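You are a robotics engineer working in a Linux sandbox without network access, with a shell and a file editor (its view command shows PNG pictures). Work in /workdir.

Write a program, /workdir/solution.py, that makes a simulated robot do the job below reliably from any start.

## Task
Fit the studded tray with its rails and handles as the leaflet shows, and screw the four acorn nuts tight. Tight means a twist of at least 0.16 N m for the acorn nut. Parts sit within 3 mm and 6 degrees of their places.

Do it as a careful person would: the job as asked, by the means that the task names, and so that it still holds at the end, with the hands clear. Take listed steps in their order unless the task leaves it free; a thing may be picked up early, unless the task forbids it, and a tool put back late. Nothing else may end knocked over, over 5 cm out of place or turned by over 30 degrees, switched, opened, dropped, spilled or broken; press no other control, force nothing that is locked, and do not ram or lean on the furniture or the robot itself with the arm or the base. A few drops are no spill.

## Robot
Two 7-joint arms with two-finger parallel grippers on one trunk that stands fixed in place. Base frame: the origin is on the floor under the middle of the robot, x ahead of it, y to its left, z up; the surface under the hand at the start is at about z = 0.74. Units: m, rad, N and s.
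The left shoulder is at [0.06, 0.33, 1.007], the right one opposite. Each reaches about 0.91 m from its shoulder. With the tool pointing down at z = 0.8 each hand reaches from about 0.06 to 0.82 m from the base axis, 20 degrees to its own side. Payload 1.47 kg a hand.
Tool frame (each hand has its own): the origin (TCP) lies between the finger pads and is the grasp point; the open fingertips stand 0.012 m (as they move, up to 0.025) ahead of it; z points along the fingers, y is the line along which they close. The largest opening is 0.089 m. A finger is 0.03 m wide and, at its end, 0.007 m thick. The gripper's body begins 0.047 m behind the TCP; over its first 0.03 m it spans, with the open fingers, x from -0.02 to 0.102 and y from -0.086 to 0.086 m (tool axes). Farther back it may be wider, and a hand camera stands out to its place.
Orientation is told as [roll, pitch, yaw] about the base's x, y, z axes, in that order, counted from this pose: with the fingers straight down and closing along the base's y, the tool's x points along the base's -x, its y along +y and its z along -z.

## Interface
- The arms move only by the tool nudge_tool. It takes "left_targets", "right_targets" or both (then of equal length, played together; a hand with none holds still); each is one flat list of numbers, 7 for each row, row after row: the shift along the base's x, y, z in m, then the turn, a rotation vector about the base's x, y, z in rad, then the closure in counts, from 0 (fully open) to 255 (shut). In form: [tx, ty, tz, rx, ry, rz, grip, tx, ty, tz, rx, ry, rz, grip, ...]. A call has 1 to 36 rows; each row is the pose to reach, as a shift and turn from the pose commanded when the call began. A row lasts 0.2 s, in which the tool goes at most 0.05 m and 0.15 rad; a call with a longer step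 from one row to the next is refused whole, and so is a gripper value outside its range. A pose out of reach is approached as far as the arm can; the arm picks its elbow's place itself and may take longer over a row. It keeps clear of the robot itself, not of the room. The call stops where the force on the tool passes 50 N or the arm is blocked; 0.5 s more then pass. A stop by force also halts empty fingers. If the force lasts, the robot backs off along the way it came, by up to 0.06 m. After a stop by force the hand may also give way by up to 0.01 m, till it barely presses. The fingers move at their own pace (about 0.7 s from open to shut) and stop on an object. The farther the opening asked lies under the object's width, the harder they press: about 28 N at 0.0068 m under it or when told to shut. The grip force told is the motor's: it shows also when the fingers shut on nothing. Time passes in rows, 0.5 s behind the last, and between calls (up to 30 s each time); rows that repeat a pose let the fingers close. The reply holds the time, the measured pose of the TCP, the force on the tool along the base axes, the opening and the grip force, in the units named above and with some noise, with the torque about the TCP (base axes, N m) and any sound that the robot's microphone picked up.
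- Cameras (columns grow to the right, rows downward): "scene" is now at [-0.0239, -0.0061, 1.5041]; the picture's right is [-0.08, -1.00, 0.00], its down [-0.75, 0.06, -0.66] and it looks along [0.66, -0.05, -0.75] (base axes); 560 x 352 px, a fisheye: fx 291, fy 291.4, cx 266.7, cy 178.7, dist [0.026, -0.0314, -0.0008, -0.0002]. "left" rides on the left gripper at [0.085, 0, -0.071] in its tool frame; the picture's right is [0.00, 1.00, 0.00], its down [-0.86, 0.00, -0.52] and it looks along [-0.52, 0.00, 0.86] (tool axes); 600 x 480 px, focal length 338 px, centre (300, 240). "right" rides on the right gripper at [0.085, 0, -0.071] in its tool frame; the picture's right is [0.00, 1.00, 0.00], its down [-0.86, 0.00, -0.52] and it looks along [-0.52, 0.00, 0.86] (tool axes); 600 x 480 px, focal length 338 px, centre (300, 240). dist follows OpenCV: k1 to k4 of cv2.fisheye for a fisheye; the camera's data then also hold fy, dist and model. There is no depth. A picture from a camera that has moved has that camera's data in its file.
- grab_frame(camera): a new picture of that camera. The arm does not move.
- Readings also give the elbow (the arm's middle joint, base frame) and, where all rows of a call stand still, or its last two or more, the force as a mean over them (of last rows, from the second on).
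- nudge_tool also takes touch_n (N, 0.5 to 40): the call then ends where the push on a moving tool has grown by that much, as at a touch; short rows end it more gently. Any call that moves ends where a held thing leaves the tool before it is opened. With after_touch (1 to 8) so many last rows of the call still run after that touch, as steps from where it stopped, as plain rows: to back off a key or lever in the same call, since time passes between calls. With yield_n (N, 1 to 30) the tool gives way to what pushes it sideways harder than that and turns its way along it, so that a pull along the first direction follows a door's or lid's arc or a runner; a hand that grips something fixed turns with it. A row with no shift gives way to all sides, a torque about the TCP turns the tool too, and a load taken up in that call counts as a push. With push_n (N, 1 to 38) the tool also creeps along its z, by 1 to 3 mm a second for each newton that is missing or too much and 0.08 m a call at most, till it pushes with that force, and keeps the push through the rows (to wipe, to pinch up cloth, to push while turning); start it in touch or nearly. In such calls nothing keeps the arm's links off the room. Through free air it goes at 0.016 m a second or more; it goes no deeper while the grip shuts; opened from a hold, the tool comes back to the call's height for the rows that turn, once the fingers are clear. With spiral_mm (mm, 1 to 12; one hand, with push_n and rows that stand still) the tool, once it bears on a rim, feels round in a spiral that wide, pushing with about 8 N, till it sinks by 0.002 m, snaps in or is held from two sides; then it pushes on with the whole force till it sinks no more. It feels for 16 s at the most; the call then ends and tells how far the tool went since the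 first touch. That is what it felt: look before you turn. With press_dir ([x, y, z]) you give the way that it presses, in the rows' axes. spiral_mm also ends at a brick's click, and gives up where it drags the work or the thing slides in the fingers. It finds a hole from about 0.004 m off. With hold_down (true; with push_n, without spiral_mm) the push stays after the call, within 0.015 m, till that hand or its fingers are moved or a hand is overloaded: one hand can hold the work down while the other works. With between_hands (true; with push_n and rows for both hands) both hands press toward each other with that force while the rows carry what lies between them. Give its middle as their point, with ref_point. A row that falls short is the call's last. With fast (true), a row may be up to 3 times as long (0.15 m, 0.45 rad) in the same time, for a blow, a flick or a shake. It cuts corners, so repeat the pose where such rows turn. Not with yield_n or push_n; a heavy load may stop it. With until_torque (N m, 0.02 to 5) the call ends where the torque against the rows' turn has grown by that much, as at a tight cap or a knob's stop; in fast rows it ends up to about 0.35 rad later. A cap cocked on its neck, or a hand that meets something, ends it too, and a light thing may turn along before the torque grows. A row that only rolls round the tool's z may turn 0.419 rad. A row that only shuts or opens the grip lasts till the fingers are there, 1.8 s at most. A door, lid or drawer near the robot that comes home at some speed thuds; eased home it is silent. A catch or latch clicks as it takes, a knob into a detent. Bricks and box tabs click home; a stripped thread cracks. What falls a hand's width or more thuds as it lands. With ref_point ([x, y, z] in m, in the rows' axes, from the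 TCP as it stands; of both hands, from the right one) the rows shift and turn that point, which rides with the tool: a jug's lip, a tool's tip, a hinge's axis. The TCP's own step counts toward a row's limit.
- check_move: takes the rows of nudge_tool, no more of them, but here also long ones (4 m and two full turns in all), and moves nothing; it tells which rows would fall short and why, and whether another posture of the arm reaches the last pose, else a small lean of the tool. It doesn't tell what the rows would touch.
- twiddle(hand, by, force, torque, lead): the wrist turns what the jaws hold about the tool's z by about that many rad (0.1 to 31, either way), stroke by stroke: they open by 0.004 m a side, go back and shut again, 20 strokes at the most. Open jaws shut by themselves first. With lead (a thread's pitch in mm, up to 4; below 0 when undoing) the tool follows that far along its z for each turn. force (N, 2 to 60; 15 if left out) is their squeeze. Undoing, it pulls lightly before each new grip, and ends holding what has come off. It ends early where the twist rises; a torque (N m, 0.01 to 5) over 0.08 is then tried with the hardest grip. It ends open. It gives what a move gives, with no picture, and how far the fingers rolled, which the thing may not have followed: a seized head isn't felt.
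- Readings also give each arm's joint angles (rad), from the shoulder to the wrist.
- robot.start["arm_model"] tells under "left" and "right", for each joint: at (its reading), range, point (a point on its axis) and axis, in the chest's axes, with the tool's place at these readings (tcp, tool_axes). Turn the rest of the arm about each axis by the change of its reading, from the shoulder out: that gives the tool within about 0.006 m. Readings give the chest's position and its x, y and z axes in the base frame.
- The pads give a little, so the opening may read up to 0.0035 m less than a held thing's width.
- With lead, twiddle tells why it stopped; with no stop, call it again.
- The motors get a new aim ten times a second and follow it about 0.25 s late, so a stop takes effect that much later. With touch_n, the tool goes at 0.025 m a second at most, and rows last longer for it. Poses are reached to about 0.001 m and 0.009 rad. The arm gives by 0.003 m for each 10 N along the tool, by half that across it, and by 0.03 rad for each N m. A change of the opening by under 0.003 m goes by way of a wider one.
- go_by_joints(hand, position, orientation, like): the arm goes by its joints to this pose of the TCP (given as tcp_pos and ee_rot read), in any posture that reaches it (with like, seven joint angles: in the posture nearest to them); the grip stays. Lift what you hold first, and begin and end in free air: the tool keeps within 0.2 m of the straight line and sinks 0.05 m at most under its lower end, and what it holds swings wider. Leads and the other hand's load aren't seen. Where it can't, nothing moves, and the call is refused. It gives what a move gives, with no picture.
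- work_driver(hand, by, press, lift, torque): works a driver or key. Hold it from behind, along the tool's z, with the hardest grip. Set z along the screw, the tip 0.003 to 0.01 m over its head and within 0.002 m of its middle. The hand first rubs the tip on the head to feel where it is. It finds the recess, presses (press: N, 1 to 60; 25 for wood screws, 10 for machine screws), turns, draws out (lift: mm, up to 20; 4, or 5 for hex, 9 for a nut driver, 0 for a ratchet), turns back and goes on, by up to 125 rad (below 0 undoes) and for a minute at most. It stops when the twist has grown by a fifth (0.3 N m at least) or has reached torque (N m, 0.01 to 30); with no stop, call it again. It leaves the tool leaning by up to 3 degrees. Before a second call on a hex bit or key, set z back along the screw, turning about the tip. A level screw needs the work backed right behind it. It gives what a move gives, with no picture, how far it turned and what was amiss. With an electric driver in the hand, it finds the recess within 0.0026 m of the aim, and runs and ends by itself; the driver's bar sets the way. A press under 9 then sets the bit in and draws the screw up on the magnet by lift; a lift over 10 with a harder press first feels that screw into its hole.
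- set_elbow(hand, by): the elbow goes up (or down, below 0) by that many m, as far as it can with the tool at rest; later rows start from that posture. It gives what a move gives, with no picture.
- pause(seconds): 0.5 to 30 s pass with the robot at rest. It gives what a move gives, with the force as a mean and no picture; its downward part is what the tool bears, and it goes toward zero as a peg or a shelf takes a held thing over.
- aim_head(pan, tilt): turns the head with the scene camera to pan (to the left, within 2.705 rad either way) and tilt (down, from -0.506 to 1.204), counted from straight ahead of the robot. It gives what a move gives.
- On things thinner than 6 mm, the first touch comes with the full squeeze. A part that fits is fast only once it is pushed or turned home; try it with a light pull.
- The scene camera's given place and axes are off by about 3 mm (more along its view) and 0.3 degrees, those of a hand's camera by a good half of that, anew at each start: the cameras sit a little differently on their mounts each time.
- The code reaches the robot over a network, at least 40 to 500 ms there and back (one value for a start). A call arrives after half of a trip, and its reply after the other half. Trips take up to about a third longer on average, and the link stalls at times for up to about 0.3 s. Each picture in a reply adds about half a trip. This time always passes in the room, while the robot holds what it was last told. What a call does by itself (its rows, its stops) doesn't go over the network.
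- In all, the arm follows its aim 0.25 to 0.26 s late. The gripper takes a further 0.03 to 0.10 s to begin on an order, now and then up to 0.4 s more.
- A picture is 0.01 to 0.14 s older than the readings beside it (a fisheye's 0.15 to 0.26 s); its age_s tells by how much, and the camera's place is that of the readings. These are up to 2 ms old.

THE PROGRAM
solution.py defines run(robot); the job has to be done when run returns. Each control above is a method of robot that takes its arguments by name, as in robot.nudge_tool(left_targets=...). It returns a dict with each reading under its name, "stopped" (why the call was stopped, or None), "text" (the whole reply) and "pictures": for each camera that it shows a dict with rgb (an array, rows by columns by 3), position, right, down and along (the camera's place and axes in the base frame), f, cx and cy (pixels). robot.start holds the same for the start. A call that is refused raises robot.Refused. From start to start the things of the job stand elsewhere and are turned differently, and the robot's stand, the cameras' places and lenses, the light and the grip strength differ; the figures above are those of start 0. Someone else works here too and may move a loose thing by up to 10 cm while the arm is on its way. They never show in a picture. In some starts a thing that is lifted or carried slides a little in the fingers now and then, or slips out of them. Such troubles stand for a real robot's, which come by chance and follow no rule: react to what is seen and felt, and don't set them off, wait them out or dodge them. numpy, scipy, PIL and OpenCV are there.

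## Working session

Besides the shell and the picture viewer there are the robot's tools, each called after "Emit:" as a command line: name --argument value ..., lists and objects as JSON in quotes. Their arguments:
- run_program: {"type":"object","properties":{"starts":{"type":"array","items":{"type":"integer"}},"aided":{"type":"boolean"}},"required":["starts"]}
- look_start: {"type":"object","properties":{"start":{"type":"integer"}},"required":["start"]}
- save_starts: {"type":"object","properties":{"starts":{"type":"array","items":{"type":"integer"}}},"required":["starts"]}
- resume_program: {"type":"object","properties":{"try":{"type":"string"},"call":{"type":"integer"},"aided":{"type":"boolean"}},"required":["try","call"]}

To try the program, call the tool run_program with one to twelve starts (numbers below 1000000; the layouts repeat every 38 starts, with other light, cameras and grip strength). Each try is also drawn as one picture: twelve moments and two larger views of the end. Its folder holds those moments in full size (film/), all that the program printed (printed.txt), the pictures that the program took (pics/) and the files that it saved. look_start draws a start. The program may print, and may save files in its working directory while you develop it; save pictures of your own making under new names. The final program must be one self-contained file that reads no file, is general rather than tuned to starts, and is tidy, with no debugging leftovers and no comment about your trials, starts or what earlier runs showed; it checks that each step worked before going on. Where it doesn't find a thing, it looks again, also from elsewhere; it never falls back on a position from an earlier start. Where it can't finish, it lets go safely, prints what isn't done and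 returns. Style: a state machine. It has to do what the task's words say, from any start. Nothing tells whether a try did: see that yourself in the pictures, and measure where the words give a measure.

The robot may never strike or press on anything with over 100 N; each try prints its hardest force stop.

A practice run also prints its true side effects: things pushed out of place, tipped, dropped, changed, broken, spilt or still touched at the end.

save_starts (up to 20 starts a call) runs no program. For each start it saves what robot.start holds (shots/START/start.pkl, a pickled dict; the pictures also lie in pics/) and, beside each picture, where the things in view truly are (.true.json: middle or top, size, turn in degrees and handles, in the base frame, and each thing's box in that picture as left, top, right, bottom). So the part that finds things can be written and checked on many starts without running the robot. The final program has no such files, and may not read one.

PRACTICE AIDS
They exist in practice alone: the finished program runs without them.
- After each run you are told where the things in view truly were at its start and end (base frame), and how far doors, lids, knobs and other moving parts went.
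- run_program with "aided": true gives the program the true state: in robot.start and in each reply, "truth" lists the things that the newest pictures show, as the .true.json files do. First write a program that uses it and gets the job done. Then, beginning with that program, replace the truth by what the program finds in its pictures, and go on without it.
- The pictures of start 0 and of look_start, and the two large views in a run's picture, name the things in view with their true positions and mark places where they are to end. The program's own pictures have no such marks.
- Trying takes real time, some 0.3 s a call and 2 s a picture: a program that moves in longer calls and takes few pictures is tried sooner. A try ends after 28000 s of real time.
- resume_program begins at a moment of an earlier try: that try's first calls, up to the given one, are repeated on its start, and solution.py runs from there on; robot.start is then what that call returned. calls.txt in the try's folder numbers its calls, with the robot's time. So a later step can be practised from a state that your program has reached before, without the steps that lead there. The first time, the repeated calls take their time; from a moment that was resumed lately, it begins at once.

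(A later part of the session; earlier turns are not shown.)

```bash
cd /workdir && cat src/b_vision.py
```

```text
# ---------------------------------------------------------------- pictures

def fill(image, outlines, value):
    for points in outlines:
        cv2.fillConvexPoly(image, cv2.convexHull(np.round(np.clip(points, -3e4, 3e4) * 16).astype(np.int32)), value, shift=4)
    return image


def ramp(image, low, high):
    return np.float32(np.clip((image - low) / (high - low), 0, 1))


def disc(size):
    return cv2.getStructuringElement(cv2.MORPH_ELLIPSE, (size, size))


def most(mask, otherwise):
    return mask if np.count_nonzero(mask) > 3000 else otherwise


class View:
    """A picture as layers of evidence from -1 to 1, with a mask of what the gripper leaves in sight."""

    def __init__(self, picture, arm=None):
        self.picture, self.arm = picture, arm
        self.f, self.centre = picture['f'], np.array([picture['cx'], picture['cy']], float)
        rgb = picture['rgb']
        if picture.get('dist') is not None:
            lens = np.array([[self.f, 0, picture['cx']], [0, picture['fy'], picture['cy']], [0, 0, 1]])
            plain = np.array([[self.f, 0, picture['cx']], [0, self.f, picture['cy']], [0, 0, 1]])
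            rgb = cv2.fisheye.undistortImage(rgb, lens, np.array(picture['dist'], float), Knew=plain)
        self.grey = rgb.mean(axis=2, dtype=np.float32)
        red, green, blue = cv2.split(np.log(cv2.GaussianBlur(np.float32(rgb), (0, 0), 0.6) + 6))
        felt = ramp(green - red, 0, 0.1) * ramp(green - blue, 0.1, 0.18) * ramp(green, 3.3, 3.7)
        lit = most(felt > 0.9, self.grey >= np.median(self.grey))
        cast = np.clip(np.median((green - blue)[lit]) - 0.27, -0.06, 0.06)
        around = np.maximum(np.log(cv2.medianBlur(rgb[..., 1].copy(), 61) + 6.0), np.median(green[lit]))
        spare = np.clip(np.log(255) - around, 0.25, 0.72)
        gleam = cv2.morphologyEx(ramp((green - around) / spare, 0.35, 1), cv2.MORPH_OPEN, np.ones((3, 3)))
        brass = cv2.morphologyEx(2 * ramp(green - blue - cast + 1.2 * gleam, 0.46, 0.78) - 1, cv2.MORPH_CLOSE, disc(3))
        brown = most((red - green > 0.1) & (green - blue - cast > 0.28) & (green > np.median(green[lit]) - 0.4), lit)
        wood = ramp(green - np.median(green[brown]), -0.65, -0.45)
        for hue in (red - green, green - blue):
            wood = wood * ramp(np.abs(hue - np.median(hue[brown])), 0.14, 0.08)
        self.layers = {'felt': felt - wood, 'other': 1 - 2 * np.minimum(felt + wood, 1), 'brass': brass, 'grey': self.grey}
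        self.seen = np.ones_like(self.grey)
        self.place(arm.mount if arm else np.zeros(9))
        if arm:
            self.hide([piece @ arm.R.T + arm.p for piece in gripper(arm.width)[:4]], 6)

    def place(self, mount):
        """Corrects the camera's given pose by a shift and a turn in its own axes, and by the arm's own offset."""
        given = np.array([self.picture[axis] for axis in ('right', 'down', 'along')], float)
        self.position = self.picture['position'] + mount[:3] @ given + mount[6:]
        self.axes = turn(mount[3:6]) @ given

    def project(self, points):
        local = (points - self.position) @ self.axes.T
        return self.centre + self.f * local[..., :2] / np.maximum(local[..., 2:], 0.01)

    def land(self, pixels, z):
        rays = np.concatenate([(pixels - self.centre) / self.f, np.ones_like(pixels[..., :1])], -1) @ self.axes
        return self.position + rays * (z - self.position[2]) / rays[..., 2:]

    def hide(self, pieces, margin):
        mask = fill(np.zeros(self.seen.shape, np.uint8), [self.project(piece) for piece in pieces], 1)
        self.seen = self.seen * (1 - cv2.dilate(mask, np.ones((2 * margin + 1,) * 2, np.uint8)))

    def without(self, things):
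        view = copy.copy(self)
        view.hide([piece for thing in things for piece in thing.outline()], 2)
        return view

    def blanked(self, area):
        """This view with no brass where it shows an area of the table, which is given as a map."""
        view, pixels = copy.copy(self), np.dstack(np.indices(self.seen.shape)[::-1])
        view.layers = dict(self.layers, brass=np.where(SPACE.lookup(area, self.land(pixels, TABLE)), -1, self.layers['brass']))
        return view


class Grid:
    """A map of the table around a place, with rows along y and columns along x."""

    def __init__(self, middle, half, cell):
        self.middle, self.half, self.cell = np.array(middle[:2]), np.array(half), cell
        self.corner = self.middle - self.half
        self.size = tuple(round(2 * h / cell) for h in half)

    def cells(self, points):
        return (points[..., :2] - self.corner) / self.cell

    def point(self, row, column):
        return np.append(self.corner + self.cell * np.array([column, row]), 0.0)

    def points(self):
        rows, columns = np.indices(self.size[::-1])
        return np.dstack([self.corner + self.cell * np.dstack([columns, rows]), 0 * rows])

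    def lookup(self, values, points):
        cells = np.clip(np.int32(self.cells(points) + 0.5), 0, np.subtract(self.size, 1))
        return values[cells[..., 1], cells[..., 0]]

    def evidence(self, views, layer, z, doubt=0.6):
        total = weight = 0
        for view in views:
            pixels = np.float32([[150, 100], [450, 100], [450, 300], [150, 300]])
            warp = cv2.getPerspectiveTransform(pixels, np.float32(self.cells(view.land(pixels, z))))
            total = total + cv2.warpPerspective(view.layers[layer] * view.seen, warp, self.size)
            weight = weight + cv2.warpPerspective(view.seen, warp, self.size)
        return total / (weight + doubt)


SPACE = Grid((0.6, 0.0), (0.5, 0.8), MM)


# ---------------------------------------------------------------- finding things

COLOURS = {'board': 'felt', 'tray': 'other', 'barrel': 'other'}


class Match:
    """Compares a thing's outline with the evidence near a place, in the nearest views that show it."""

    def __init__(self, views, thing, slack, count=6):
        self.patches = []
        points = np.vstack(thing.outline())
        for view in sorted(views, key=lambda view: np.linalg.norm(thing.p - view.position)):
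            pixel = np.linalg.norm(thing.p - view.position) / view.f
            pixels = view.project(points)
            low = np.int32(np.maximum(pixels.min(0) - slack / pixel, 0))
            high = np.int32(np.minimum(pixels.max(0) + slack / pixel, view.seen.shape[::-1]))
            area = np.s_[low[1]:high[1], low[0]:high[0]]
            if len(self.patches) < count and min(high - low) > slack / pixel and view.seen[area].mean() > 0.15:
                zoom = int(np.clip(400 / np.sqrt(np.prod(high - low)), 1, 3))
                colour = view.layers[COLOURS.get(thing.kind, 'brass')]
                layers = cv2.resize(cv2.merge([colour[area] * view.seen[area], view.seen[area]]), None, fx=zoom, fy=zoom)
                self.patches.append((view, low, zoom, layers, (pixel / zoom / MM) ** 2))
        self.ray = unit(sum((unit(view.position - thing.p) for view, *_ in self.patches), 0.01 * UP))

    def rate(self, thing):
        """Sets the thing's score, the evidence under it in square mm, and its cover, the mean of that evidence."""
        sums, outline = np.zeros(2), thing.outline()
        points, cuts = np.vstack(outline), np.cumsum([len(piece) for piece in outline[:-1]], dtype=int)
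        for view, low, zoom, layers, scale in self.patches:
            mask = fill(np.zeros(layers.shape[:2], np.uint8), np.split((view.project(points) - low + 0.5) * zoom - 0.5, cuts), 1)
            sums += np.array(cv2.mean(layers, mask)[:2]) * cv2.countNonZero(mask) * scale
        thing.score, thing.cover = sums[0], sums[0] / (sums[1] + 100)
        return thing

    def fit(self, thing, shifts, turns, steps):
        """Climbs by shifts along, and turns about, the given directions, in shrinking steps of so many mm."""
        best = self.rate(thing)
        points = np.vstack(thing.outline()) - thing.p
        moves = [(np.array(way), 0 * UP) for way in shifts]
        moves += [(0 * UP, axis / (0.7 * np.linalg.norm(np.cross(points, axis), axis=1).max())) for axis in turns]
        for step in steps:
            for _ in range(12):
                before = best
                for shift, rotation in moves:
                    for d in (step * MM, -step * MM):
                        trial = self.rate(best.moved(d * shift, d * rotation))
                        if trial.score > best.score:
                            best = trial
                            break
                if best is before:
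                    break
        return best


SMALL = ('baluster', 'nut')
RESTS = {'baluster': (0, 90), 'nut': (0, 52, 90, 134), 'rail': (0,), 'handle': (0, 92), 'tray': (0,), 'board': (0,)}


def rests(kind, step, tilts=None):
    """The ways a thing can stand or lie, about step rad apart in yaw."""
    for tilt in np.radians(tilts or RESTS[kind]):
        one_way = kind in SMALL and not tilt
        span = 2 * np.pi if tilt and kind != 'baluster' else np.pi
        for yaw in [0.0] if one_way else np.arange(0, span - 1e-6, span / round(span / step)):
            yield turn(UP * yaw) @ turn([tilt, 0, 0] if kind == 'handle' else [0, tilt, 0])


def sweep(views, grid, free, shapes, count):
    """Slides the shapes' outlines over the map and returns them at the places that show the most brass."""
    slices, best, which = {}, np.full(grid.size[::-1], -1, np.float32), np.zeros(grid.size[::-1], int)
    for index, shape in enumerate(shapes):
        points = []
        for piece in shape.outline():
            ends = piece[:len(piece) // 2].mean(0), piece[len(piece) // 2:].mean(0)
            points += list(np.linspace(*ends, 3 + 2 * int(apart(*ends) / 0.04))[1::2])
        score = 0
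        for point in points:
            level = round(point[2] / 0.004)
            if level not in slices:
                slices[level] = cv2.dilate(grid.evidence(views, 'brass', level * 0.004), np.ones((3, 3)))
            shift = np.float32([[1, 0, -round(point[0] / grid.cell)], [0, 1, -round(point[1] / grid.cell)]])
            score = score + cv2.warpAffine(slices[level], shift, grid.size, flags=cv2.INTER_NEAREST, borderValue=-1)
        score = cv2.blur(score / len(points), (3, 3))
        which[score > best] = index
        best = np.maximum(best, score)
    found, best = [], np.where(free, best, -1)
    while len(found) < count and best.max() > 0:
        row, column = np.unravel_index(best.argmax(), best.shape)
        found.append(shapes[which[row, column]].moved(grid.point(row, column)))
        cv2.circle(best, (int(column), int(row)), int(0.018 / grid.cell), -1.0, -1)
    return found


def find_slab(views, grid, kind, z):
    """Finds the board or the tray as the rectangle that holds the most of its colour."""
    evidence, best = grid.evidence(views, COLOURS[kind], z, 0.3), None
    for R in rests(kind, 0.06):
        slab = Thing(kind, z * UP, R)
        half = int(np.abs(slab.outline()[0][:, :2]).max() / grid.cell) + 1
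        kernel = fill(np.zeros((2 * half + 1,) * 2, np.float32), [slab.outline()[0][:, :2] / grid.cell + half], 1)
        scores = cv2.filter2D(evidence, -1, kernel / kernel.sum(), borderType=cv2.BORDER_CONSTANT)
        slab = slab.moved(grid.point(*np.unravel_index(scores.argmax(), scores.shape)))
        slab.score = scores.max()
        best = slab if best is None or slab.score > best.score else best
    return Match(views, best, 0.03, len(views)).fit(best, LEVEL, [UP], (4, 2, 1))


def find_clutter(views, board):
    """A map of heights for what stands around the board: low things, and wide ones behind it that lean back."""
    grid = Grid(SPACE.middle, SPACE.half, 4 * MM)
    x, y, _ = np.moveaxis(board.local(grid.points()), -1, 0)
    behind, beside = (x > 0.19) & (abs(y) < 0.32), (x > -0.15) & (abs(y) > 0.31)
    low, wide = (cv2.morphologyEx(np.uint8(area & (cv2.blur(grid.evidence(views, 'other', z), (3, 3)) > 0.2)),
                                  cv2.MORPH_OPEN, disc(size))
                 for area, z, size in ((behind | beside, 0.785, 7), (behind, 0.745, 19)))
    depth = np.cumsum(cv2.dilate(wide, disc(5)), axis=1) * grid.cell
    heights = np.maximum(np.minimum(TABLE + 3 * depth, 1.05), np.where(cv2.dilate(low, disc(3)), 0.802, TABLE))
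    return cv2.resize(np.float32(heights), SPACE.size, interpolation=cv2.INTER_NEAREST)


RINGS = [(0, (62.7, 65.2), 20), (0, (24.1, 27.1), 8), (0, (12.0,), 6), (92.3, (21.6,), 8), (-92.3, (21.6,), 8)]


def centre_on_rings(view, tray, reach):
    grid = Grid(tray.p, np.full(2, 0.07 + reach), 0.5 * MM)
    floor = grid.evidence([view], 'grey', TRAY_FLOOR, 0.01)
    lines = np.minimum(cv2.morphologyEx(floor, cv2.MORPH_TOPHAT, np.ones((7, 7))), 60)
    radius = np.hypot(*np.mgrid[-138:139, -138:139]) / 2
    kernel = sum(np.exp(-((radius - r) / 0.9) ** 2) / np.sqrt(r) for x, radii, _ in RINGS if not x for r in radii)
    scores = cv2.filter2D(lines, -1, kernel - cv2.GaussianBlur(kernel, (0, 0), 4))[140:-140, 140:-140]
    place = grid.point(*np.add(np.unravel_index(scores.argmax(), scores.shape), 140))
    return Thing('tray', place + TRAY_FLOOR * UP, tray.R)


def ring_marks(view, tray, reach):
    """Pixels on the rings engraved in the tray's floor, each with its ring's place and radius."""
    marks = []
    for x, radii, sectors in RINGS:
        span = 1.25 + (reach if x else 1.5)
        offsets = np.arange(-span, span + 0.1, 0.25)
        for middle in circle(sectors):
            rays = np.array([heading(middle + a) for a in np.linspace(-2, 2, 11) / sectors])
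            points = (x * heading(0) + np.add.outer(offsets, radii)[..., None, None] * rays) * MM @ tray.R.T + tray.p
            pixels = np.float32(view.project(points)).reshape(len(offsets), -1, 2)
            if cv2.remap(view.seen, pixels, None, cv2.INTER_NEAREST).min() < 1:
                continue
            profile = cv2.remap(view.grey, pixels, None, cv2.INTER_CUBIC).mean(axis=1)
            ridge = profile[5:-5] - (profile[:-10] + profile[10:]) / 2
            k = ridge.argmax()
            if 0 < k < len(ridge) - 1 and ridge[k] > 12:
                before, peak, after = ridge[k - 1:k + 2]
                offset = offsets[k + 5] + 0.125 * (before - after) / (before - 2 * peak + after)
                point = (x * heading(0) + (radii[0] + offset) * heading(middle)) * MM @ tray.R.T + tray.p
                marks.append([*view.project(point), x, radii[0]])
    return np.reshape(marks, (-1, 4))


def fit_rings(sightings, tray, arms=()):
    """Fits the tray's pose, and the camera mounts of the given arms, to pairs of a view and its ring marks.

    The tray's score counts the marks that agree, its cover those of them on the rosettes, which give its yaw.
    """
    spread = np.repeat([2 * MM, 0.002, 1 * MM], 3)

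    def posed(values):
        for arm, mount in zip(arms, values[3:].reshape(-1, 9)):
            arm.mount = mount * spread
        for view, _ in sightings:
            view.place(view.arm.mount)
        return tray.moved(np.append(values[:2], 0) * MM, UP * values[2] * 0.01)

    def misses(values):
        pose, errors = posed(values), [0.01 * values[:3], 0.25 * values[3:]]
        for view, marks in sightings:
            local = pose.local(view.land(marks[:, :2], TRAY_FLOOR)) / MM
            errors.append(np.hypot(local[:, 0] - marks[:, 2], local[:, 1]) - marks[:, 3])
        return np.concatenate(errors)

    values = np.concatenate([np.zeros(3)] + [arm.mount / spread for arm in arms])
    for scale in (1.0, 0.3):
        values = least_squares(misses, values, loss='cauchy', f_scale=scale).x
    agree = np.abs(misses(values)[len(values):]) < 0.4
    result = posed(values)
    result.score, result.cover = agree.sum(), np.count_nonzero(np.vstack([marks for _, marks in sightings])[agree, 2])
    return result


def sight_tray(view, tray, reach=0.012):
    """The tray as this one view shows it, with the ring marks."""
    tray = centre_on_rings(view, tray, reach)
    for span in (4.0, 1.5):
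        marks = ring_marks(view, tray, span)
        tray = fit_rings([(view, marks)], tray)
    return tray, marks


def levels_under(thing, board, tray):
    """The heights of the surfaces that a thing may rest on."""
    x, y, _ = board.local(thing.p)
    off_board = max(abs(x) - 0.18, abs(y) - 0.3)
    if np.all(np.abs(tray.local(thing.p)[:2]) < [0.135, 0.087]):
        return [TRAY_FLOOR]
    if thing.kind == 'rail' and 0.1 < x < 0.18 and abs(y) < 0.04:
        return [RACK]
    return [FELT] * bool(off_board < 0.005) + [TABLE] * bool(off_board > -0.005)


def identify(views, near, levels, steps):
    """Which small part lies at the place of a guess, and how."""
    match = Match(views, Thing('nut', near.p), 0.02)
    guesses = []
    for level in levels:
        middle = match.fit(Thing('nut', near.p).resting(level - 0.002), LEVEL, [], (4, 2)).p
        for kind in SMALL:
            for tilt in RESTS[kind]:
                ways = [match.rate(Thing(kind, middle, R).resting(level)) for R in rests(kind, 0.5, [tilt])]
                ways.sort(key=lambda way: -way.score)
                guesses += [match.fit(way, LEVEL, [], steps[:2]) for way in ways[:2 * len(steps) ** 2]]
    guesses.sort(key=lambda guess: -guess.score)
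    fits = [match.fit(guess, LEVEL, [UP] * (guess.tilt > 0.1), steps) for guess in guesses[:6]]
    return max(fits, key=lambda fit: fit.score * (1.01 if fit.tilt < 0.1 else 1))


def refine(views, thing, levels, steps):
    """Fits a long part as resting level, or askew if that fits clearly better."""
    match = Match(views, thing, 0.015, 8)
    along = unit(thing.R[:, 0] * [1, 1, 0])
    across = np.cross(UP, along)
    askew = match.fit(thing, [across, match.ray, along], [UP, across] + [along] * (thing.kind == 'handle'), steps)
    roll = np.arctan2(-askew.R[:, 2] @ across, askew.R[2, 2])
    R = turn(UP * azimuth(askew.R[:, 0])) @ turn([np.sign(roll) * np.radians(RESTS['handle'][int(abs(roll) > 0.8)]), 0, 0])
    fits = [match.fit(Thing(thing.kind, askew.p, R).resting(z), [across, along], [UP], steps) for z in levels]
    level = max(fits, key=lambda fit: fit.score)
    return askew if askew.cover > level.cover + (0.12 if thing.kind == 'rail' else 0.05) else level


def recognise(views, guess, levels, steps):
    return (identify if guess.kind in SMALL else refine)(views, guess, levels, steps)


def plausible(thing, views):
    if thing.kind != 'handle':
        return thing.cover > (0.5 if thing.kind == 'rail' else 0.2)
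    barrel = Thing('barrel', thing.p, thing.R)
    return thing.cover > 0.2 and Match(views, barrel, 0.01).rate(barrel).cover > 0.1


def find_parts(views, board, tray, clutter, known):
    """The loose parts in the views: the long ones first, then the small ones among what these leave unexplained."""
    grid = Grid(board.p + [0.02, 0, 0], (0.28, 0.52), 2 * MM)
    free = (SPACE.lookup(clutter, grid.points()) < FELT) & (board.local(grid.points())[..., 0] > -0.24)
    behind = cv2.dilate(np.uint8(clutter > 0.83), np.ones((15, 61)))
    found, views = [], [view.without(known).blanked(behind) for view in views]
    for kind, step, levels, count in (('rail', 0.04, (TABLE, FELT, RACK), 4), ('handle', 0.09, (TABLE, FELT, TRAY_FLOOR), 6),
                                      ('baluster', 1.6, (TABLE, FELT, TRAY_FLOOR), 20)):
        shapes = [Thing(kind, 0 * UP, R).resting(z) for R in rests(kind, step) for z in levels]
        for guess in sweep(views, grid, free, shapes, count):
            if Match(views, guess, 0.01).rate(guess).cover > -0.3:
                thing = recognise(views, guess, levels_under(guess, board, tray), (1.5,) if kind == 'baluster' else (3, 1.5, 0.7))
                print(thing.kind, round(guess.cover,2), round(thing.cover,2), round(thing.score), thing.p-board.p, plausible(thing, views)) if VERBOSE else 0  #DEV
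                if plausible(thing, views):
                    found.append(thing)
                    views = [view.without([thing]) for view in views]
    return found
VERBOSE = 0  #DEV
```

```bash
cd /workdir && cat src/c_arm.py src/d_terrain.py
```

```text
# ---------------------------------------------------------------- the arms

class Link:
    """The robot with its latest readings."""

    def __init__(self, robot):
        self.robot, self.state = robot, robot.start

    def call(self, control, **arguments):
        try:
            reply = getattr(self.robot, control)(**arguments)
        except self.robot.Refused as refusal:
            raise Trouble(f'{control} was refused: {refusal}') from refusal
        if 'left_tcp_pos' in reply:
            self.state = reply
        trace(self, control, arguments, reply)  #DEV
        return reply


class Arm:
    """One arm; its mount holds the corrections to its camera's place and axes and to its own place."""

    OPEN = 0.089
    UPPER, FORE, FORE_DIP, WRIST_OUT, WRIST_BACK = 0.2977, 0.351, 0.222, 0.076, 0.247

    def __init__(self, link, name):
        self.link, self.name, self.side = link, name, 1 if name == 'left' else -1
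        self.shoulder = np.add(link.state['chest position'], link.state['arm_model'][name]['point'][0])
        self.mount, self.gap = np.zeros(9), self.OPEN

    def reading(self, key):
        return np.array(self.link.state[f'{self.name}_{key}'], float)

    @property
    def p(self):
        return self.reading('tcp_pos') + self.mount[6:]

    @property
    def R(self):
        return Rotation.from_euler('xyz', self.reading('ee_rot')).as_matrix() @ TOOL_DOWN

    @property
    def width(self):
        return float(self.reading('gripper_width'))

    def posture(self, p, R):
        """For tool poses, with the elbow up: the wrist's place, the bend and roll there, and the hand's twist."""
        x, z = R[..., 0], R[..., 2]
        out = unit((p - self.shoulder) * [1, 1, 0])
        for _ in range(4):
            wrist = p - self.WRIST_BACK * z - self.WRIST_OUT * out
            along = unit(wrist - self.shoulder)
            stretch = np.clip(dot(wrist - self.shoulder, along), 0.1, self.UPPER + self.FORE - 1e-4)[..., None]
            dip = np.arccos((stretch ** 2 + self.FORE ** 2 - self.UPPER ** 2) / (2 * stretch * self.FORE)) + self.FORE_DIP
            fore = np.cos(dip) * along - np.sin(dip) * square_to(UP, along)
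            out = square_to(fore, z)
        twist = np.arctan2(dot(np.cross(out, x), z), dot(out, x))
        return wrist, angle_between(fore, z), angle_between(out, square_to(UP, fore)), twist

    def ease(self, p, R):
        """How far inside its limits the arm is at tool poses: 1 is comfortable, below 0 out of reach."""
        wrist, bend, roll, twist = self.posture(p, R)
        stretch = np.linalg.norm(wrist - self.shoulder, axis=-1)
        margins = [(0.638 - stretch) / 0.05, (stretch - 0.2) / 0.05, (2.65 - abs(twist)) / 0.4, (bend - 0.35) / 0.3,
                   (2.3 - bend) / 0.3, (1.9 - roll) / 0.5, (wrist[..., 0] - 0.14) / 0.05, (wrist[..., 2] - 0.83) / 0.02,
                   (self.side * wrist[..., 1] + 0.2) / 0.05]
        return np.minimum(np.min(margins, axis=0), 1.0)

    def route(self, *waypoints, step=0.04, swing=0.13):
        """Row poses through the waypoints; the hand turns the way round that keeps it off its stop."""
        p0, R0 = self.p, self.R
        joint = -self.side * self.reading('joint angles')[6]
        twist = joint + wrap(self.posture(p0, R0)[3] - joint)
        poses = []
        for p1, R1 in waypoints:
            lean = unit(np.cross(R0[:, 2], R1[:, 2])) * angle_between(R0[:, 2], R1[:, 2])
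            roll = rotvec((turn(lean) @ R0).T @ R1)[2]
            goal = self.posture(p1, R1)[3]
            if apart(p0, p1) > 0.05 or abs(roll) > 0.5:
                roll += 2 * np.pi * np.round((goal - twist - roll) / (2 * np.pi))
                twist = goal
            count = int(max(np.linalg.norm(p1 - p0) / step, np.hypot(roll, np.linalg.norm(lean)) / swing)) + 1
            poses += [(p0 + s * (p1 - p0), turn(s * lean) @ R0 @ turn(s * roll * UP)) for s in np.arange(1, count + 1) / count]
            p0, R0 = p1, R1
        return poses

    def play(self, poses, gaps=None, **options):
        """One call of rows; returns why it stopped, if it did."""
        gaps = gaps or [self.gap] * len(poses)
        self.gap, p0, R0 = gaps[-1], self.p, self.R
        rows = [[*(p - p0), *rotvec(R @ R0.T), np.clip(255 * (1 - gap / self.OPEN), 0, 255)] for (p, R), gap in zip(poses, gaps)]
        return self.link.call('nudge_tool', **{f'{self.name}_targets': np.ravel(rows).tolist()}, **options)['stopped']

    def follow(self, poses):
        poses = poses + poses[-1:]
        for k in range(0, len(poses) - 1, 20):
            stopped = self.play(self.route(poses[k], step=0.048, swing=0.145) + poses[k + 1:k + 21])
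            if stopped:
                raise Trouble(f'the {self.name} arm was stopped: {stopped}')
        if np.linalg.norm(self.p - poses[-1][0]) > 0.02:
            raise Trouble(f'the {self.name} arm fell short')

    def go(self, *waypoints):
        self.follow(self.route(*waypoints))

    def settle(self, p, R, within=0.5 * MM):
        for _ in range(7):
            slant = np.linalg.norm(rotvec(R @ self.R.T))
            if apart(self.p, p) < within and abs(self.p[2] - p[2]) < 3 * within and slant < 7 * within:
                return
            self.play(self.route((p, R)))
        if np.linalg.norm(self.p - p) > 3 * MM:
            raise Trouble(f'the {self.name} arm cannot hold its pose')

    def lower(self, z, force, step=0.008):
        """Goes straight down to the height z; tells whether a touch ended the move."""
        goal = np.append(self.p[:2], z)
        return bool(self.play(self.route((goal, self.R), step=max(step, abs(self.p[2] - z) / 35)), touch_n=force))

    def grip(self, gap):
        self.play([(self.p, self.R)], [gap])

    def look(self):
        return View(self.link.call('grab_frame', camera=self.name)['pictures'][self.name], self)

    @property
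    def parking(self):
        return np.array([0.32, 0.5 * self.side, 1.03]), tool_axes(0.3 * self.side)

    def straighten(self):
        """Brings an elbow that has swung out back up; the hand stays where it is."""
        if abs(self.reading('joint angles')[2]) > 1.2:
            with contextlib.suppress(Trouble):
                self.link.call('go_by_joints', hand=self.name, position=self.reading('tcp_pos').tolist(),
                               orientation=self.reading('ee_rot').tolist(), like=[-0.6, -0.6, 0.0, 2.3, 0.0, 1.3, -0.3])


# ---------------------------------------------------------------- keeping clear

def skin(pieces, spacing):
    """Points all over the surfaces of convex pieces."""
    points = []
    for piece in pieces:
        for corners in piece[ConvexHull(piece, qhull_options='QJ').simplices]:
            n = int(2 * np.linalg.norm(corners - np.roll(corners, 1, 0), axis=1).max() / spacing) + 1
            points.append(np.array([(i, j, n - i - j) for i in range(n + 1) for j in range(n + 1 - i)]) @ corners / n)
    points = np.vstack(points)
    kept = np.unique(np.round(points / spacing), axis=0, return_index=True)[1]
    return np.vstack([points[kept], *pieces])


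@functools.lru_cache
def gripper_skin(gap_mm):
    pieces = gripper(gap_mm * MM)
    return skin(pieces[0:4:2], 5 * MM), skin(pieces[1:4:2] + pieces[4:], 18 * MM)


class Terrain:
    """The height of whatever stands on the table, as maps in which it is widened by three margins."""

    def __init__(self, clutter, things):
        heights = np.zeros(SPACE.size[::-1], np.float32)
        for piece in sorted((piece for thing in things for piece in thing.solid()), key=lambda piece: piece[:, 2].max()):
            fill(heights, [SPACE.cells(piece)], piece[:, 2].max())
        heights = np.maximum(heights, clutter)
        self.tight, self.roomy, self.wide = (cv2.dilate(heights, disc(size)) for size in (3, 11, 21))

    def clearance(self, points, p, R, heights, floor=0.0):
        """How far points that ride with the poses stay above a map, and above a floor."""
        placed = np.float32(points) @ np.float32(np.swapaxes(R, -1, -2)) + np.float32(p[..., None, :])
        return np.min(placed[..., 2] - np.maximum(SPACE.lookup(heights, placed), floor), axis=-1)

    def crowding(self, p, R, gap):
        """How tight a spot the open hand is in: 0 with room all round, infinite where it would touch."""
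        fingers, body = gripper_skin(round(gap / MM))
        crowding = np.full(len(p), np.inf)
        clear = np.arange(len(p))
        for points, heights, margin in ((fingers[-40:], self.tight, MM), (body, self.wide, 2 * MM), (fingers, self.tight, MM)):
            clear = clear[self.clearance(points, p[clear], R[clear], heights) > margin]
        crowding[clear] = 0.6 * (self.clearance(fingers, p[clear], R[clear], self.roomy) < MM)
        crowding[clear] += np.clip(0.3 - 20 * self.clearance(body, p[clear], R[clear], self.wide), 0, 1)
        return crowding

    def headroom(self, p, R, gap, load=()):
        """How far a travelling hand with its load stays above all things, seen or not."""
        fingers, body = gripper_skin(round(gap / MM))
        return self.clearance(np.vstack([fingers[::4], fingers[-40:], body, *load]), p, R, self.wide, 0.805)

    def travel(self, arm, p, R, load=()):
        """Takes the hand up, across by the lowest easy way, and down to the pose."""
        places, axes = map(np.array, zip((arm.p, arm.R), *arm.route((p, R))))
        bulge = np.sin(np.linspace(0, np.pi, len(places)))[:, None] * unit((arm.shoulder - places) * [1, 1, 0])
        ways = []
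        for pull in (0, 0.05, 0.1, 0.2, -0.08):
            way = places + pull * bulge * (len(places) > 4)
            level = np.max(way[:, 2] - self.headroom(way, axes, arm.gap, load)) + 0.015
            way[:, 2] = np.maximum(way[:, 2], level)
            ways.append((min(arm.ease(way, axes)[len(way) // 4:-len(way) // 4].min(initial=1), 0.4) - 3 * level - abs(pull), way))
        way = max(ways, key=lambda rated: rated[0])[1]
        arm.go(*[pose for pose in zip(way, axes) if not np.allclose(pose[0], arm.p) or not np.allclose(pose[1], arm.R)], (p, R))

    def viewpoint(self, arm, target, distance, dislike):
        """An easy, near pose whose camera has the target in sight, or None.

        dislike rates the direction from the target to the camera, and the hand's twist, in rows of travel.
        """
        leans = [(0.0, 0.0)] + list(itertools.product((0.22, 0.44, 0.66, 0.85), circle(12)))
        tilts = np.array([turn(slant * heading(bearing + np.pi / 2)) for slant, bearing in leans])
        R = (tilts[:, None] @ np.array([tool_axes(side, 0.43) for side in circle(16)])).reshape(-1, 3, 3)
        back = np.repeat(tilts[..., 2], 16, axis=0)
        p = target + distance * back - R @ [0.085, 0, -0.071]
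        ease, twist = arm.ease(p, R), arm.posture(p, R)[3]
        swing = np.hypot(twist - arm.posture(arm.p, arm.R)[3], angle_between(R[..., 2], arm.R[:, 2]))
        rows = np.maximum(np.linalg.norm(p - arm.p, axis=1) / 0.04, swing / 0.13)
        sight = target + np.linspace(0.025, 0.1, 30)[:, None, None] * back
        hidden = np.any(sight[..., 2] < SPACE.lookup(self.roomy, sight), axis=0)
        cost = rows + dislike(back, twist) + 30 * hidden + 30 * np.maximum(0.6 - ease, 0)
        cost[(ease < 0.1) | (self.headroom(p, R, arm.gap) < 0.02)] = np.inf
        return (p[cost.argmin()], R[cost.argmin()]) if cost.min() < np.inf else None
```

```bash
cd /workdir && cat src/e_planner.py src/dev.py src/collect.py tmp/t8.py
```

```text
# ---------------------------------------------------------------- choosing grips and places

WIDTH = {'baluster': 17.5 * MM, 'rail': 12 * MM, 'handle': 15.5 * MM, 'nut': 25 * MM}
GRIP_LINE = {'baluster': ((0, 0, 0), (0, 0, 12.7)), 'rail': ((0, 0, 0), (12, 0, 0)),
             'handle': ((0, 0, 39.5), (14, 0, 0)), 'nut': ((0, 0, -2.5), (0, 0, 5.5))}
SWING = 0.6

Grip = collections.namedtuple('Grip', 'held merit lean')
Goal = collections.namedtuple('Goal', 'thing merit seat')
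Plan = collections.namedtuple('Plan', 'merit arm gap grip source goal')


def opening(kind, spare=8 * MM):
    return WIDTH[kind] + spare


@functools.lru_cache
def grips(kind):
    """The ways to have a part between the pads, each as the part's pose in the tool frame."""
    middle, half = np.array(GRIP_LINE[kind]) * MM
    pitches = np.arange(-16, 17) * 0.15 if kind in SMALL else np.arange(-4, 5) * 0.2
    rolls = [0, *np.outer((1, -1), (0.25, 0.5, 1.2, 1.4, 1.6)).ravel()] if kind == 'handle' else [0]
    found = []
    for pitch, roll in itertools.product(pitches, rolls):
        R = (turn([roll, 0, 0]) @ turn([0, pitch, 0]) @ TOOL_DOWN).T
        for depth, offset in itertools.product((0.5, 2, 3.5, 5, 6.5, 8, 11), (0, 4, -4, 8, -8)):
            place = np.array([offset, 0, 25 - depth]) * MM
            contacts = (place + np.outer((-1, 0, 1), R @ half)) / MM
            inset = np.median(np.minimum(25 - contacts[:, 2], 15 - abs(contacts[:, 0])))
            if inset > 0.4:
                merit = 0.2 * min(inset, 7 if kind == 'handle' else 5) - 0.02 * (abs(offset) + depth) - 0.5 * np.hypot(pitch, roll)
                found.append(Grip(Thing(kind, place - R @ middle, R), merit, (pitch, roll)))
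    return found


def screwing_grips():
    """The shallow, nearly straight grips that leave the fingertips above the handle's eye."""
    return [grip for grip in grips('nut') if abs(grip.lean[0]) < 0.35 and abs(grip.held.local(25 * MM * UP) + 3 * MM * UP).max() < MM]


def twins(thing, count=24):
    """The poses in which a thing looks the same."""
    spins = circle(count if thing.kind in SMALL else 2)
    return [Thing(thing.kind, thing.p, thing.R @ turn(UP * spin)) for spin in spins]


def sources(part):
    """The poses that a loose part may be taken to have; a rail rolls square as the pads close on it."""
    rolls = {'baluster': (0, np.pi), 'rail': (0, 0.1, -0.1, 0.2, -0.2, 0.3, -0.3, 0.4, -0.4)}.get(part.kind, (0,))
    return [Goal(Thing(part.kind, twin.p, twin.R @ turn([roll, 0, 0])), -4 * abs(roll) * (part.kind == 'rail'), None)
            for twin in twins(part) for roll in rolls]


def seat_goals(tray, seats):
    """Poses on the studs; a baluster may be let go above its seat, a nut is rated in the middle of a stroke."""
    goals = []
    for seat in seats:
        thing = SEATS[seat].carried(tray.p, tray.R)
        for lift in (0, 0.012, 0.025) if thing.kind == 'baluster' else (0,):
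            goals += [Goal(twin, -30 * lift, seat) for twin in twins(thing.moved(UP * lift), 2 if thing.kind == 'nut' else 16)]
    return goals


def rest_goals(kind, terrain, board, arms):
    """Poses on free spots of the felt, the more upright and the better in reach of both arms the better."""
    grid = Grid(board.p, (0.2, 0.32), 4 * MM)
    points = grid.points() + FELT * UP
    free = np.all(np.abs(board.local(points)[..., :2]) < [0.2, 0.32], axis=-1) & (SPACE.lookup(terrain.tight, points) < FELT + MM)
    room = cv2.distanceTransform(np.uint8(free), cv2.DIST_L2, 5) * grid.cell
    shared = np.minimum(*(arm.ease(points + 0.08 * UP, tool_axes(0)) for arm in arms))
    merit = 25 * np.minimum(room, 0.06) + np.clip(shared, -2, 0.6)
    merit[(room < 0.022) | np.any(np.abs(board.local(points)[..., :2]) > [0.155, 0.275], axis=-1)] = -np.inf
    tilts = {0: 0, 12: -0.5, 22: -1.5} if kind in SMALL else {0: 0}
    tilts.update({tilt: -3 - tilt / 50 for tilt in RESTS[kind][1:3]})
    goals = []
    while merit.max() > -np.inf and len(goals) < 400:
        cell = np.unravel_index(merit.argmax(), merit.shape)
        for tilt, yaw in itertools.product({sign * tilt for tilt in tilts for sign in (1, -1)}, circle(12)):
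            lean = np.radians([tilt, 0, 0] if kind == 'handle' else [0, tilt, 0])
            thing = Thing(kind, points[cell], turn(UP * yaw) @ turn(lean)).resting(FELT)
            outline = np.linspace(-1, 1, 40)[:, None] * np.abs(np.vstack(OUTLINE[kind])[:, 0]).max() * thing.R[:, 0] + thing.p
            if np.all(np.abs(SPACE.lookup(terrain.wide, np.vstack([outline, *thing.solid()])) - FELT) < MM):
                goals.append(Goal(thing, merit[cell] + tilts[abs(tilt)], None))
        merit[np.linalg.norm(points - points[cell], axis=-1) < 0.05] = -np.inf
    return goals


def best_goals(arm, terrain, gap, options, goals, luck):
    """For each grip the merit of the best goal that the hand can get to, and that goal."""
    merit = np.array([goal.merit for goal in goals]) + luck * np.random.rand(len(options), len(goals))
    R = np.array([goal.thing.R for goal in goals]) @ np.array([grip.held.R.T for grip in options])[:, None]
    places = np.array([goal.thing.p for goal in goals]) + 0 * merit[..., None]
    p = places - dot(R, np.array([grip.held.p for grip in options])[:, None, None])
    live = R[..., 2, 2] < 0.1
    screwing = goals[0].thing.kind == 'nut' and goals[0].seat is not None
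    ease = np.ones_like(merit)
    for swing, lift in ((SWING, 0.04), (-SWING, 0)) if screwing else ((0, 0), (0, 0.07)):
        swung = turn(swing * UP)
        ease[live] = np.minimum(ease[live], arm.ease(places[live] + (p - places)[live] @ swung.T + lift * UP, swung @ R[live]))
        live &= ease > 0
    merit = np.where(live, merit + np.minimum(ease, 0.7), -np.inf)
    best, chosen = np.full(len(options), -np.inf), np.zeros(len(options), int)
    while True:
        rows = np.flatnonzero(merit.max(axis=1) > best)
        if not len(rows):
            return best, [goals[k] for k in chosen]
        columns = merit[rows].argmax(axis=1)
        rated = merit[rows, columns] - terrain.crowding(p[rows, columns], R[rows, columns], gap)
        chosen[rows] = np.where(rated > best[rows], columns, chosen[rows])
        best[rows], merit[rows, columns] = np.maximum(best[rows], rated), -np.inf


def plan_move(part, options, goals, arms, terrain, luck):
    """The best way for one of the arms to take the part to one of the goals, or None."""
    plans = []
    for spare in (8 * MM, 4 * MM):
        gap = opening(part.kind, spare)
        for preference, arm in enumerate(arms if goals and not plans else ()):
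            merits, starts = best_goals(arm, terrain, gap, options, sources(part), luck)
            kept = collections.defaultdict(list)
            for merit, grip, start in sorted(zip(merits, options, starts), key=lambda pick: -pick[0] - pick[1].merit):
                if merit > -np.inf and len(kept[grip.lean]) < 6:
                    kept[grip.lean].append((merit + grip.merit - 0.2 * preference, grip, start.thing))
            picks = sum(kept.values(), [])
            if picks:
                ends = zip(*best_goals(arm, terrain, gap, [grip for _, grip, _ in picks], goals, luck))
                plans += [Plan(merit + more, arm, gap, grip, start, goal)
                          for (merit, grip, start), (more, goal) in zip(picks, ends) if more > -np.inf]
    return max(plans, key=lambda plan: plan.merit, default=None)


import pickle, time  #DEV
np.set_printoptions(precision=4, suppress=True, linewidth=200)  #DEV
LOG = open('log.txt', 'w')  #DEV
def note(*a): LOG.write(' '.join(('%.4f' % x) if isinstance(x, float) else str(x) for x in a) + '\n'); LOG.flush()  #DEV
COUNT = [0]; TRUTH = [[]]  #DEV
def trace(link, control, arguments, reply):  #DEV
    COUNT[0] += 1  #DEV
    if 'truth' in reply: TRUTH[0] = reply['truth']  #DEV
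    extra = {a: b for a, b in reply.items() if not a.startswith(('left_', 'right_', 'chest', 'head', 'stopped in', 'left joints', 'right joints')) and a not in ('text', 'clock', 'truth', 'pictures', 'stopped')}  #DEV
    if control == 'grab_frame': return  #DEV
    h = 'left' if 'left_targets' in arguments or arguments.get('hand') == 'left' else 'right'  #DEV
    if extra or reply['stopped'] or control == 'go_by_joints' or 'touch_n' in arguments or 'push_n' in arguments:  #DEV
        note('   #%d' % COUNT[0], control[:5], reply['clock'], h[0], reply[h + '_tcp_pos'], 'F', reply[h + '_contact_force'], 'T', reply[h + '_wrist_torque'], 'w', reply[h + '_gripper_width'], (reply['stopped'] or '')[:90], str(extra)[:200] if extra else '', reply[h + '_joint angles'] if extra or control == 'go_by_joints' else '')  #DEV
def pack(view, **more):  #DEV
    pic = dict(view.picture); pic['rgb'] = cv2.imencode('.png', pic['rgb'])[1]  #DEV
    return dict(pic=pic, hand=view.arm.name if view.arm else 'scene', truth=TRUTH[0], mount=view.arm.mount.copy() if view.arm else None, read={k: v for k, v in view.arm.link.state.items() if k.startswith(('left_', 'right_', 'clock'))} if view.arm else None, **more)  #DEV
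def run(robot):
    link=Link(robot); arms=[Arm(link,'left'),Arm(link,'right')]; data=[]; t0=time.time()
    ter=Terrain(TABLE,[])
    def centre(a):
        if abs(a.reading('joint angles')[2])>0.35:
            j=a.reading('joint angles'); t=link.state['clock']; p=a.p; r=link.call('set_elbow',hand=a.name,by=0.2); note('  elbow',j[:3],a.reading('joint angles')[:3],link.state['clock']-t,np.linalg.norm(a.p-p))
    for a in arms: centre(a); ter.travel(a,*a.parking); centre(a)
    link.call('aim_head',pan=0.0,tilt=0.95)
    v=View(link.call('grab_frame',camera='scene')['pictures']['scene']); data.append(pack(v,tag='scene'))
    b=find_slab([v],Grid(np.array([0.6,0]),np.array([0.45,0.7]),5*MM),'board',FELT)
    def see(a,tag,target,dist,dislike):
        pose=ter.viewpoint(a,target,dist,dislike)
        if pose is None: note('no view',tag); return
        centre(a); ter.travel(a,*pose); v=a.look(); data.append(pack(v,tag=tag))
        note(tag,a.name,link.state['clock'],'err',np.linalg.norm(a.p-pose[0]),'cam',v.position-b.p,'ease',float(a.ease(*pose)),a.reading('joint angles'))
        return v
    S=[]
    for a in arms:
        s=a.side
        for y,lean in ((0.3,(0,0.4)),(0.25,(0.4,0)),(0.2,(0,0)),(0.25,(-0.45,0)),(0.25,(0,-0.45)),(0.0,(0,0.2))):
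            wish=unit([lean[0],lean[1]*s,1])
            S.append(see(a,'survey',b.p+[0,y*s,0],0.38,lambda back,twist:100*angle_between(back,wish)))
        tr=find_slab([x for x in S if x],Grid(b.p,np.array([0.24,0.4]),4*MM),'tray',TRAY_FLOOR)
        for k,tw in enumerate(np.linspace(-2.0,2.0,6)*s):
            see(a,'tray',tr.p+tr.R[:,0]*0.05*(-1)**k,0.23,lambda back,twist:30*abs(twist-tw)+30*abs(angle_between(back,UP)-0.44*(k%3==1)))
        ter.travel(a,*a.parking); a.straighten()
    pickle.dump(data,open('data.pkl','wb')); note('real',time.time()-t0)
exec(open('/workdir/tmp/h.py').read())
L=FakeLink(); arms=[Arm(L,'left'),Arm(L,'right')]
for i in eval(sys.argv[1]):
    b,tr,parts,H=true_world(i); done=[]; out=[]; t0=time.time()
    for kind in ('baluster','rail','handle','nut'):
        todo=sorted([p for p in parts if p.kind==kind],key=lambda p:(-round(p.tilt),p.p[0] if kind=='rail' else 0))
        for part in todo:
            parts.remove(part); s='%s%d'%(kind[0],np.degrees(part.tilt))
            for step in range(4):
                ter=Terrain(H,[b,tr]+parts+[SEATS[k].carried(tr.p,tr.R) for k in done])
                seats=[k for k,x in enumerate(SEATS) if x.kind==kind and k not in done]
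                pl=None
                if kind!='nut' or part.tilt<0.1: pl=plan_move(part,screwing_grips() if kind=='nut' else grips(kind),seat_goals(tr,seats),arms,ter,0.01)
                if pl is None: pl=plan_move(part,grips(kind),rest_goals(kind,ter,b,arms),arms,ter,0.01)
                if pl is None: s+=' FAIL'; done.append(seats[0]); break
                roll=angle_between(pl.source.R[:,2],part.R[:,2]) if kind=='rail' else pl.grip.lean[1]
                s+=':%s'%pl.arm.name[0]+('p%.2f'%pl.grip.lean[0] if abs(pl.grip.lean[0])>0.01 else '')+('r%.1f'%roll if abs(roll)>0.01 else '')+('!' if pl.gap<opening(kind)-1e-4 else '')
                if pl.goal.seat is not None:
                    done.append(pl.goal.seat); s+='^'*int(pl.goal.merit<0); break
                t=pl.goal.thing; s+='>%d'%round(np.degrees(t.tilt)); part=t if t.tilt>0.5 else Thing(kind,t.p,np.eye(3) if kind in SMALL else t.R).resting(FELT)
            else: s+=' LOOP'; done.append(seats[0])
            if len(s)>4: out.append(s)
    print(i,'%.0fs'%(time.time()-t0),'  '.join(out),flush=True)
```

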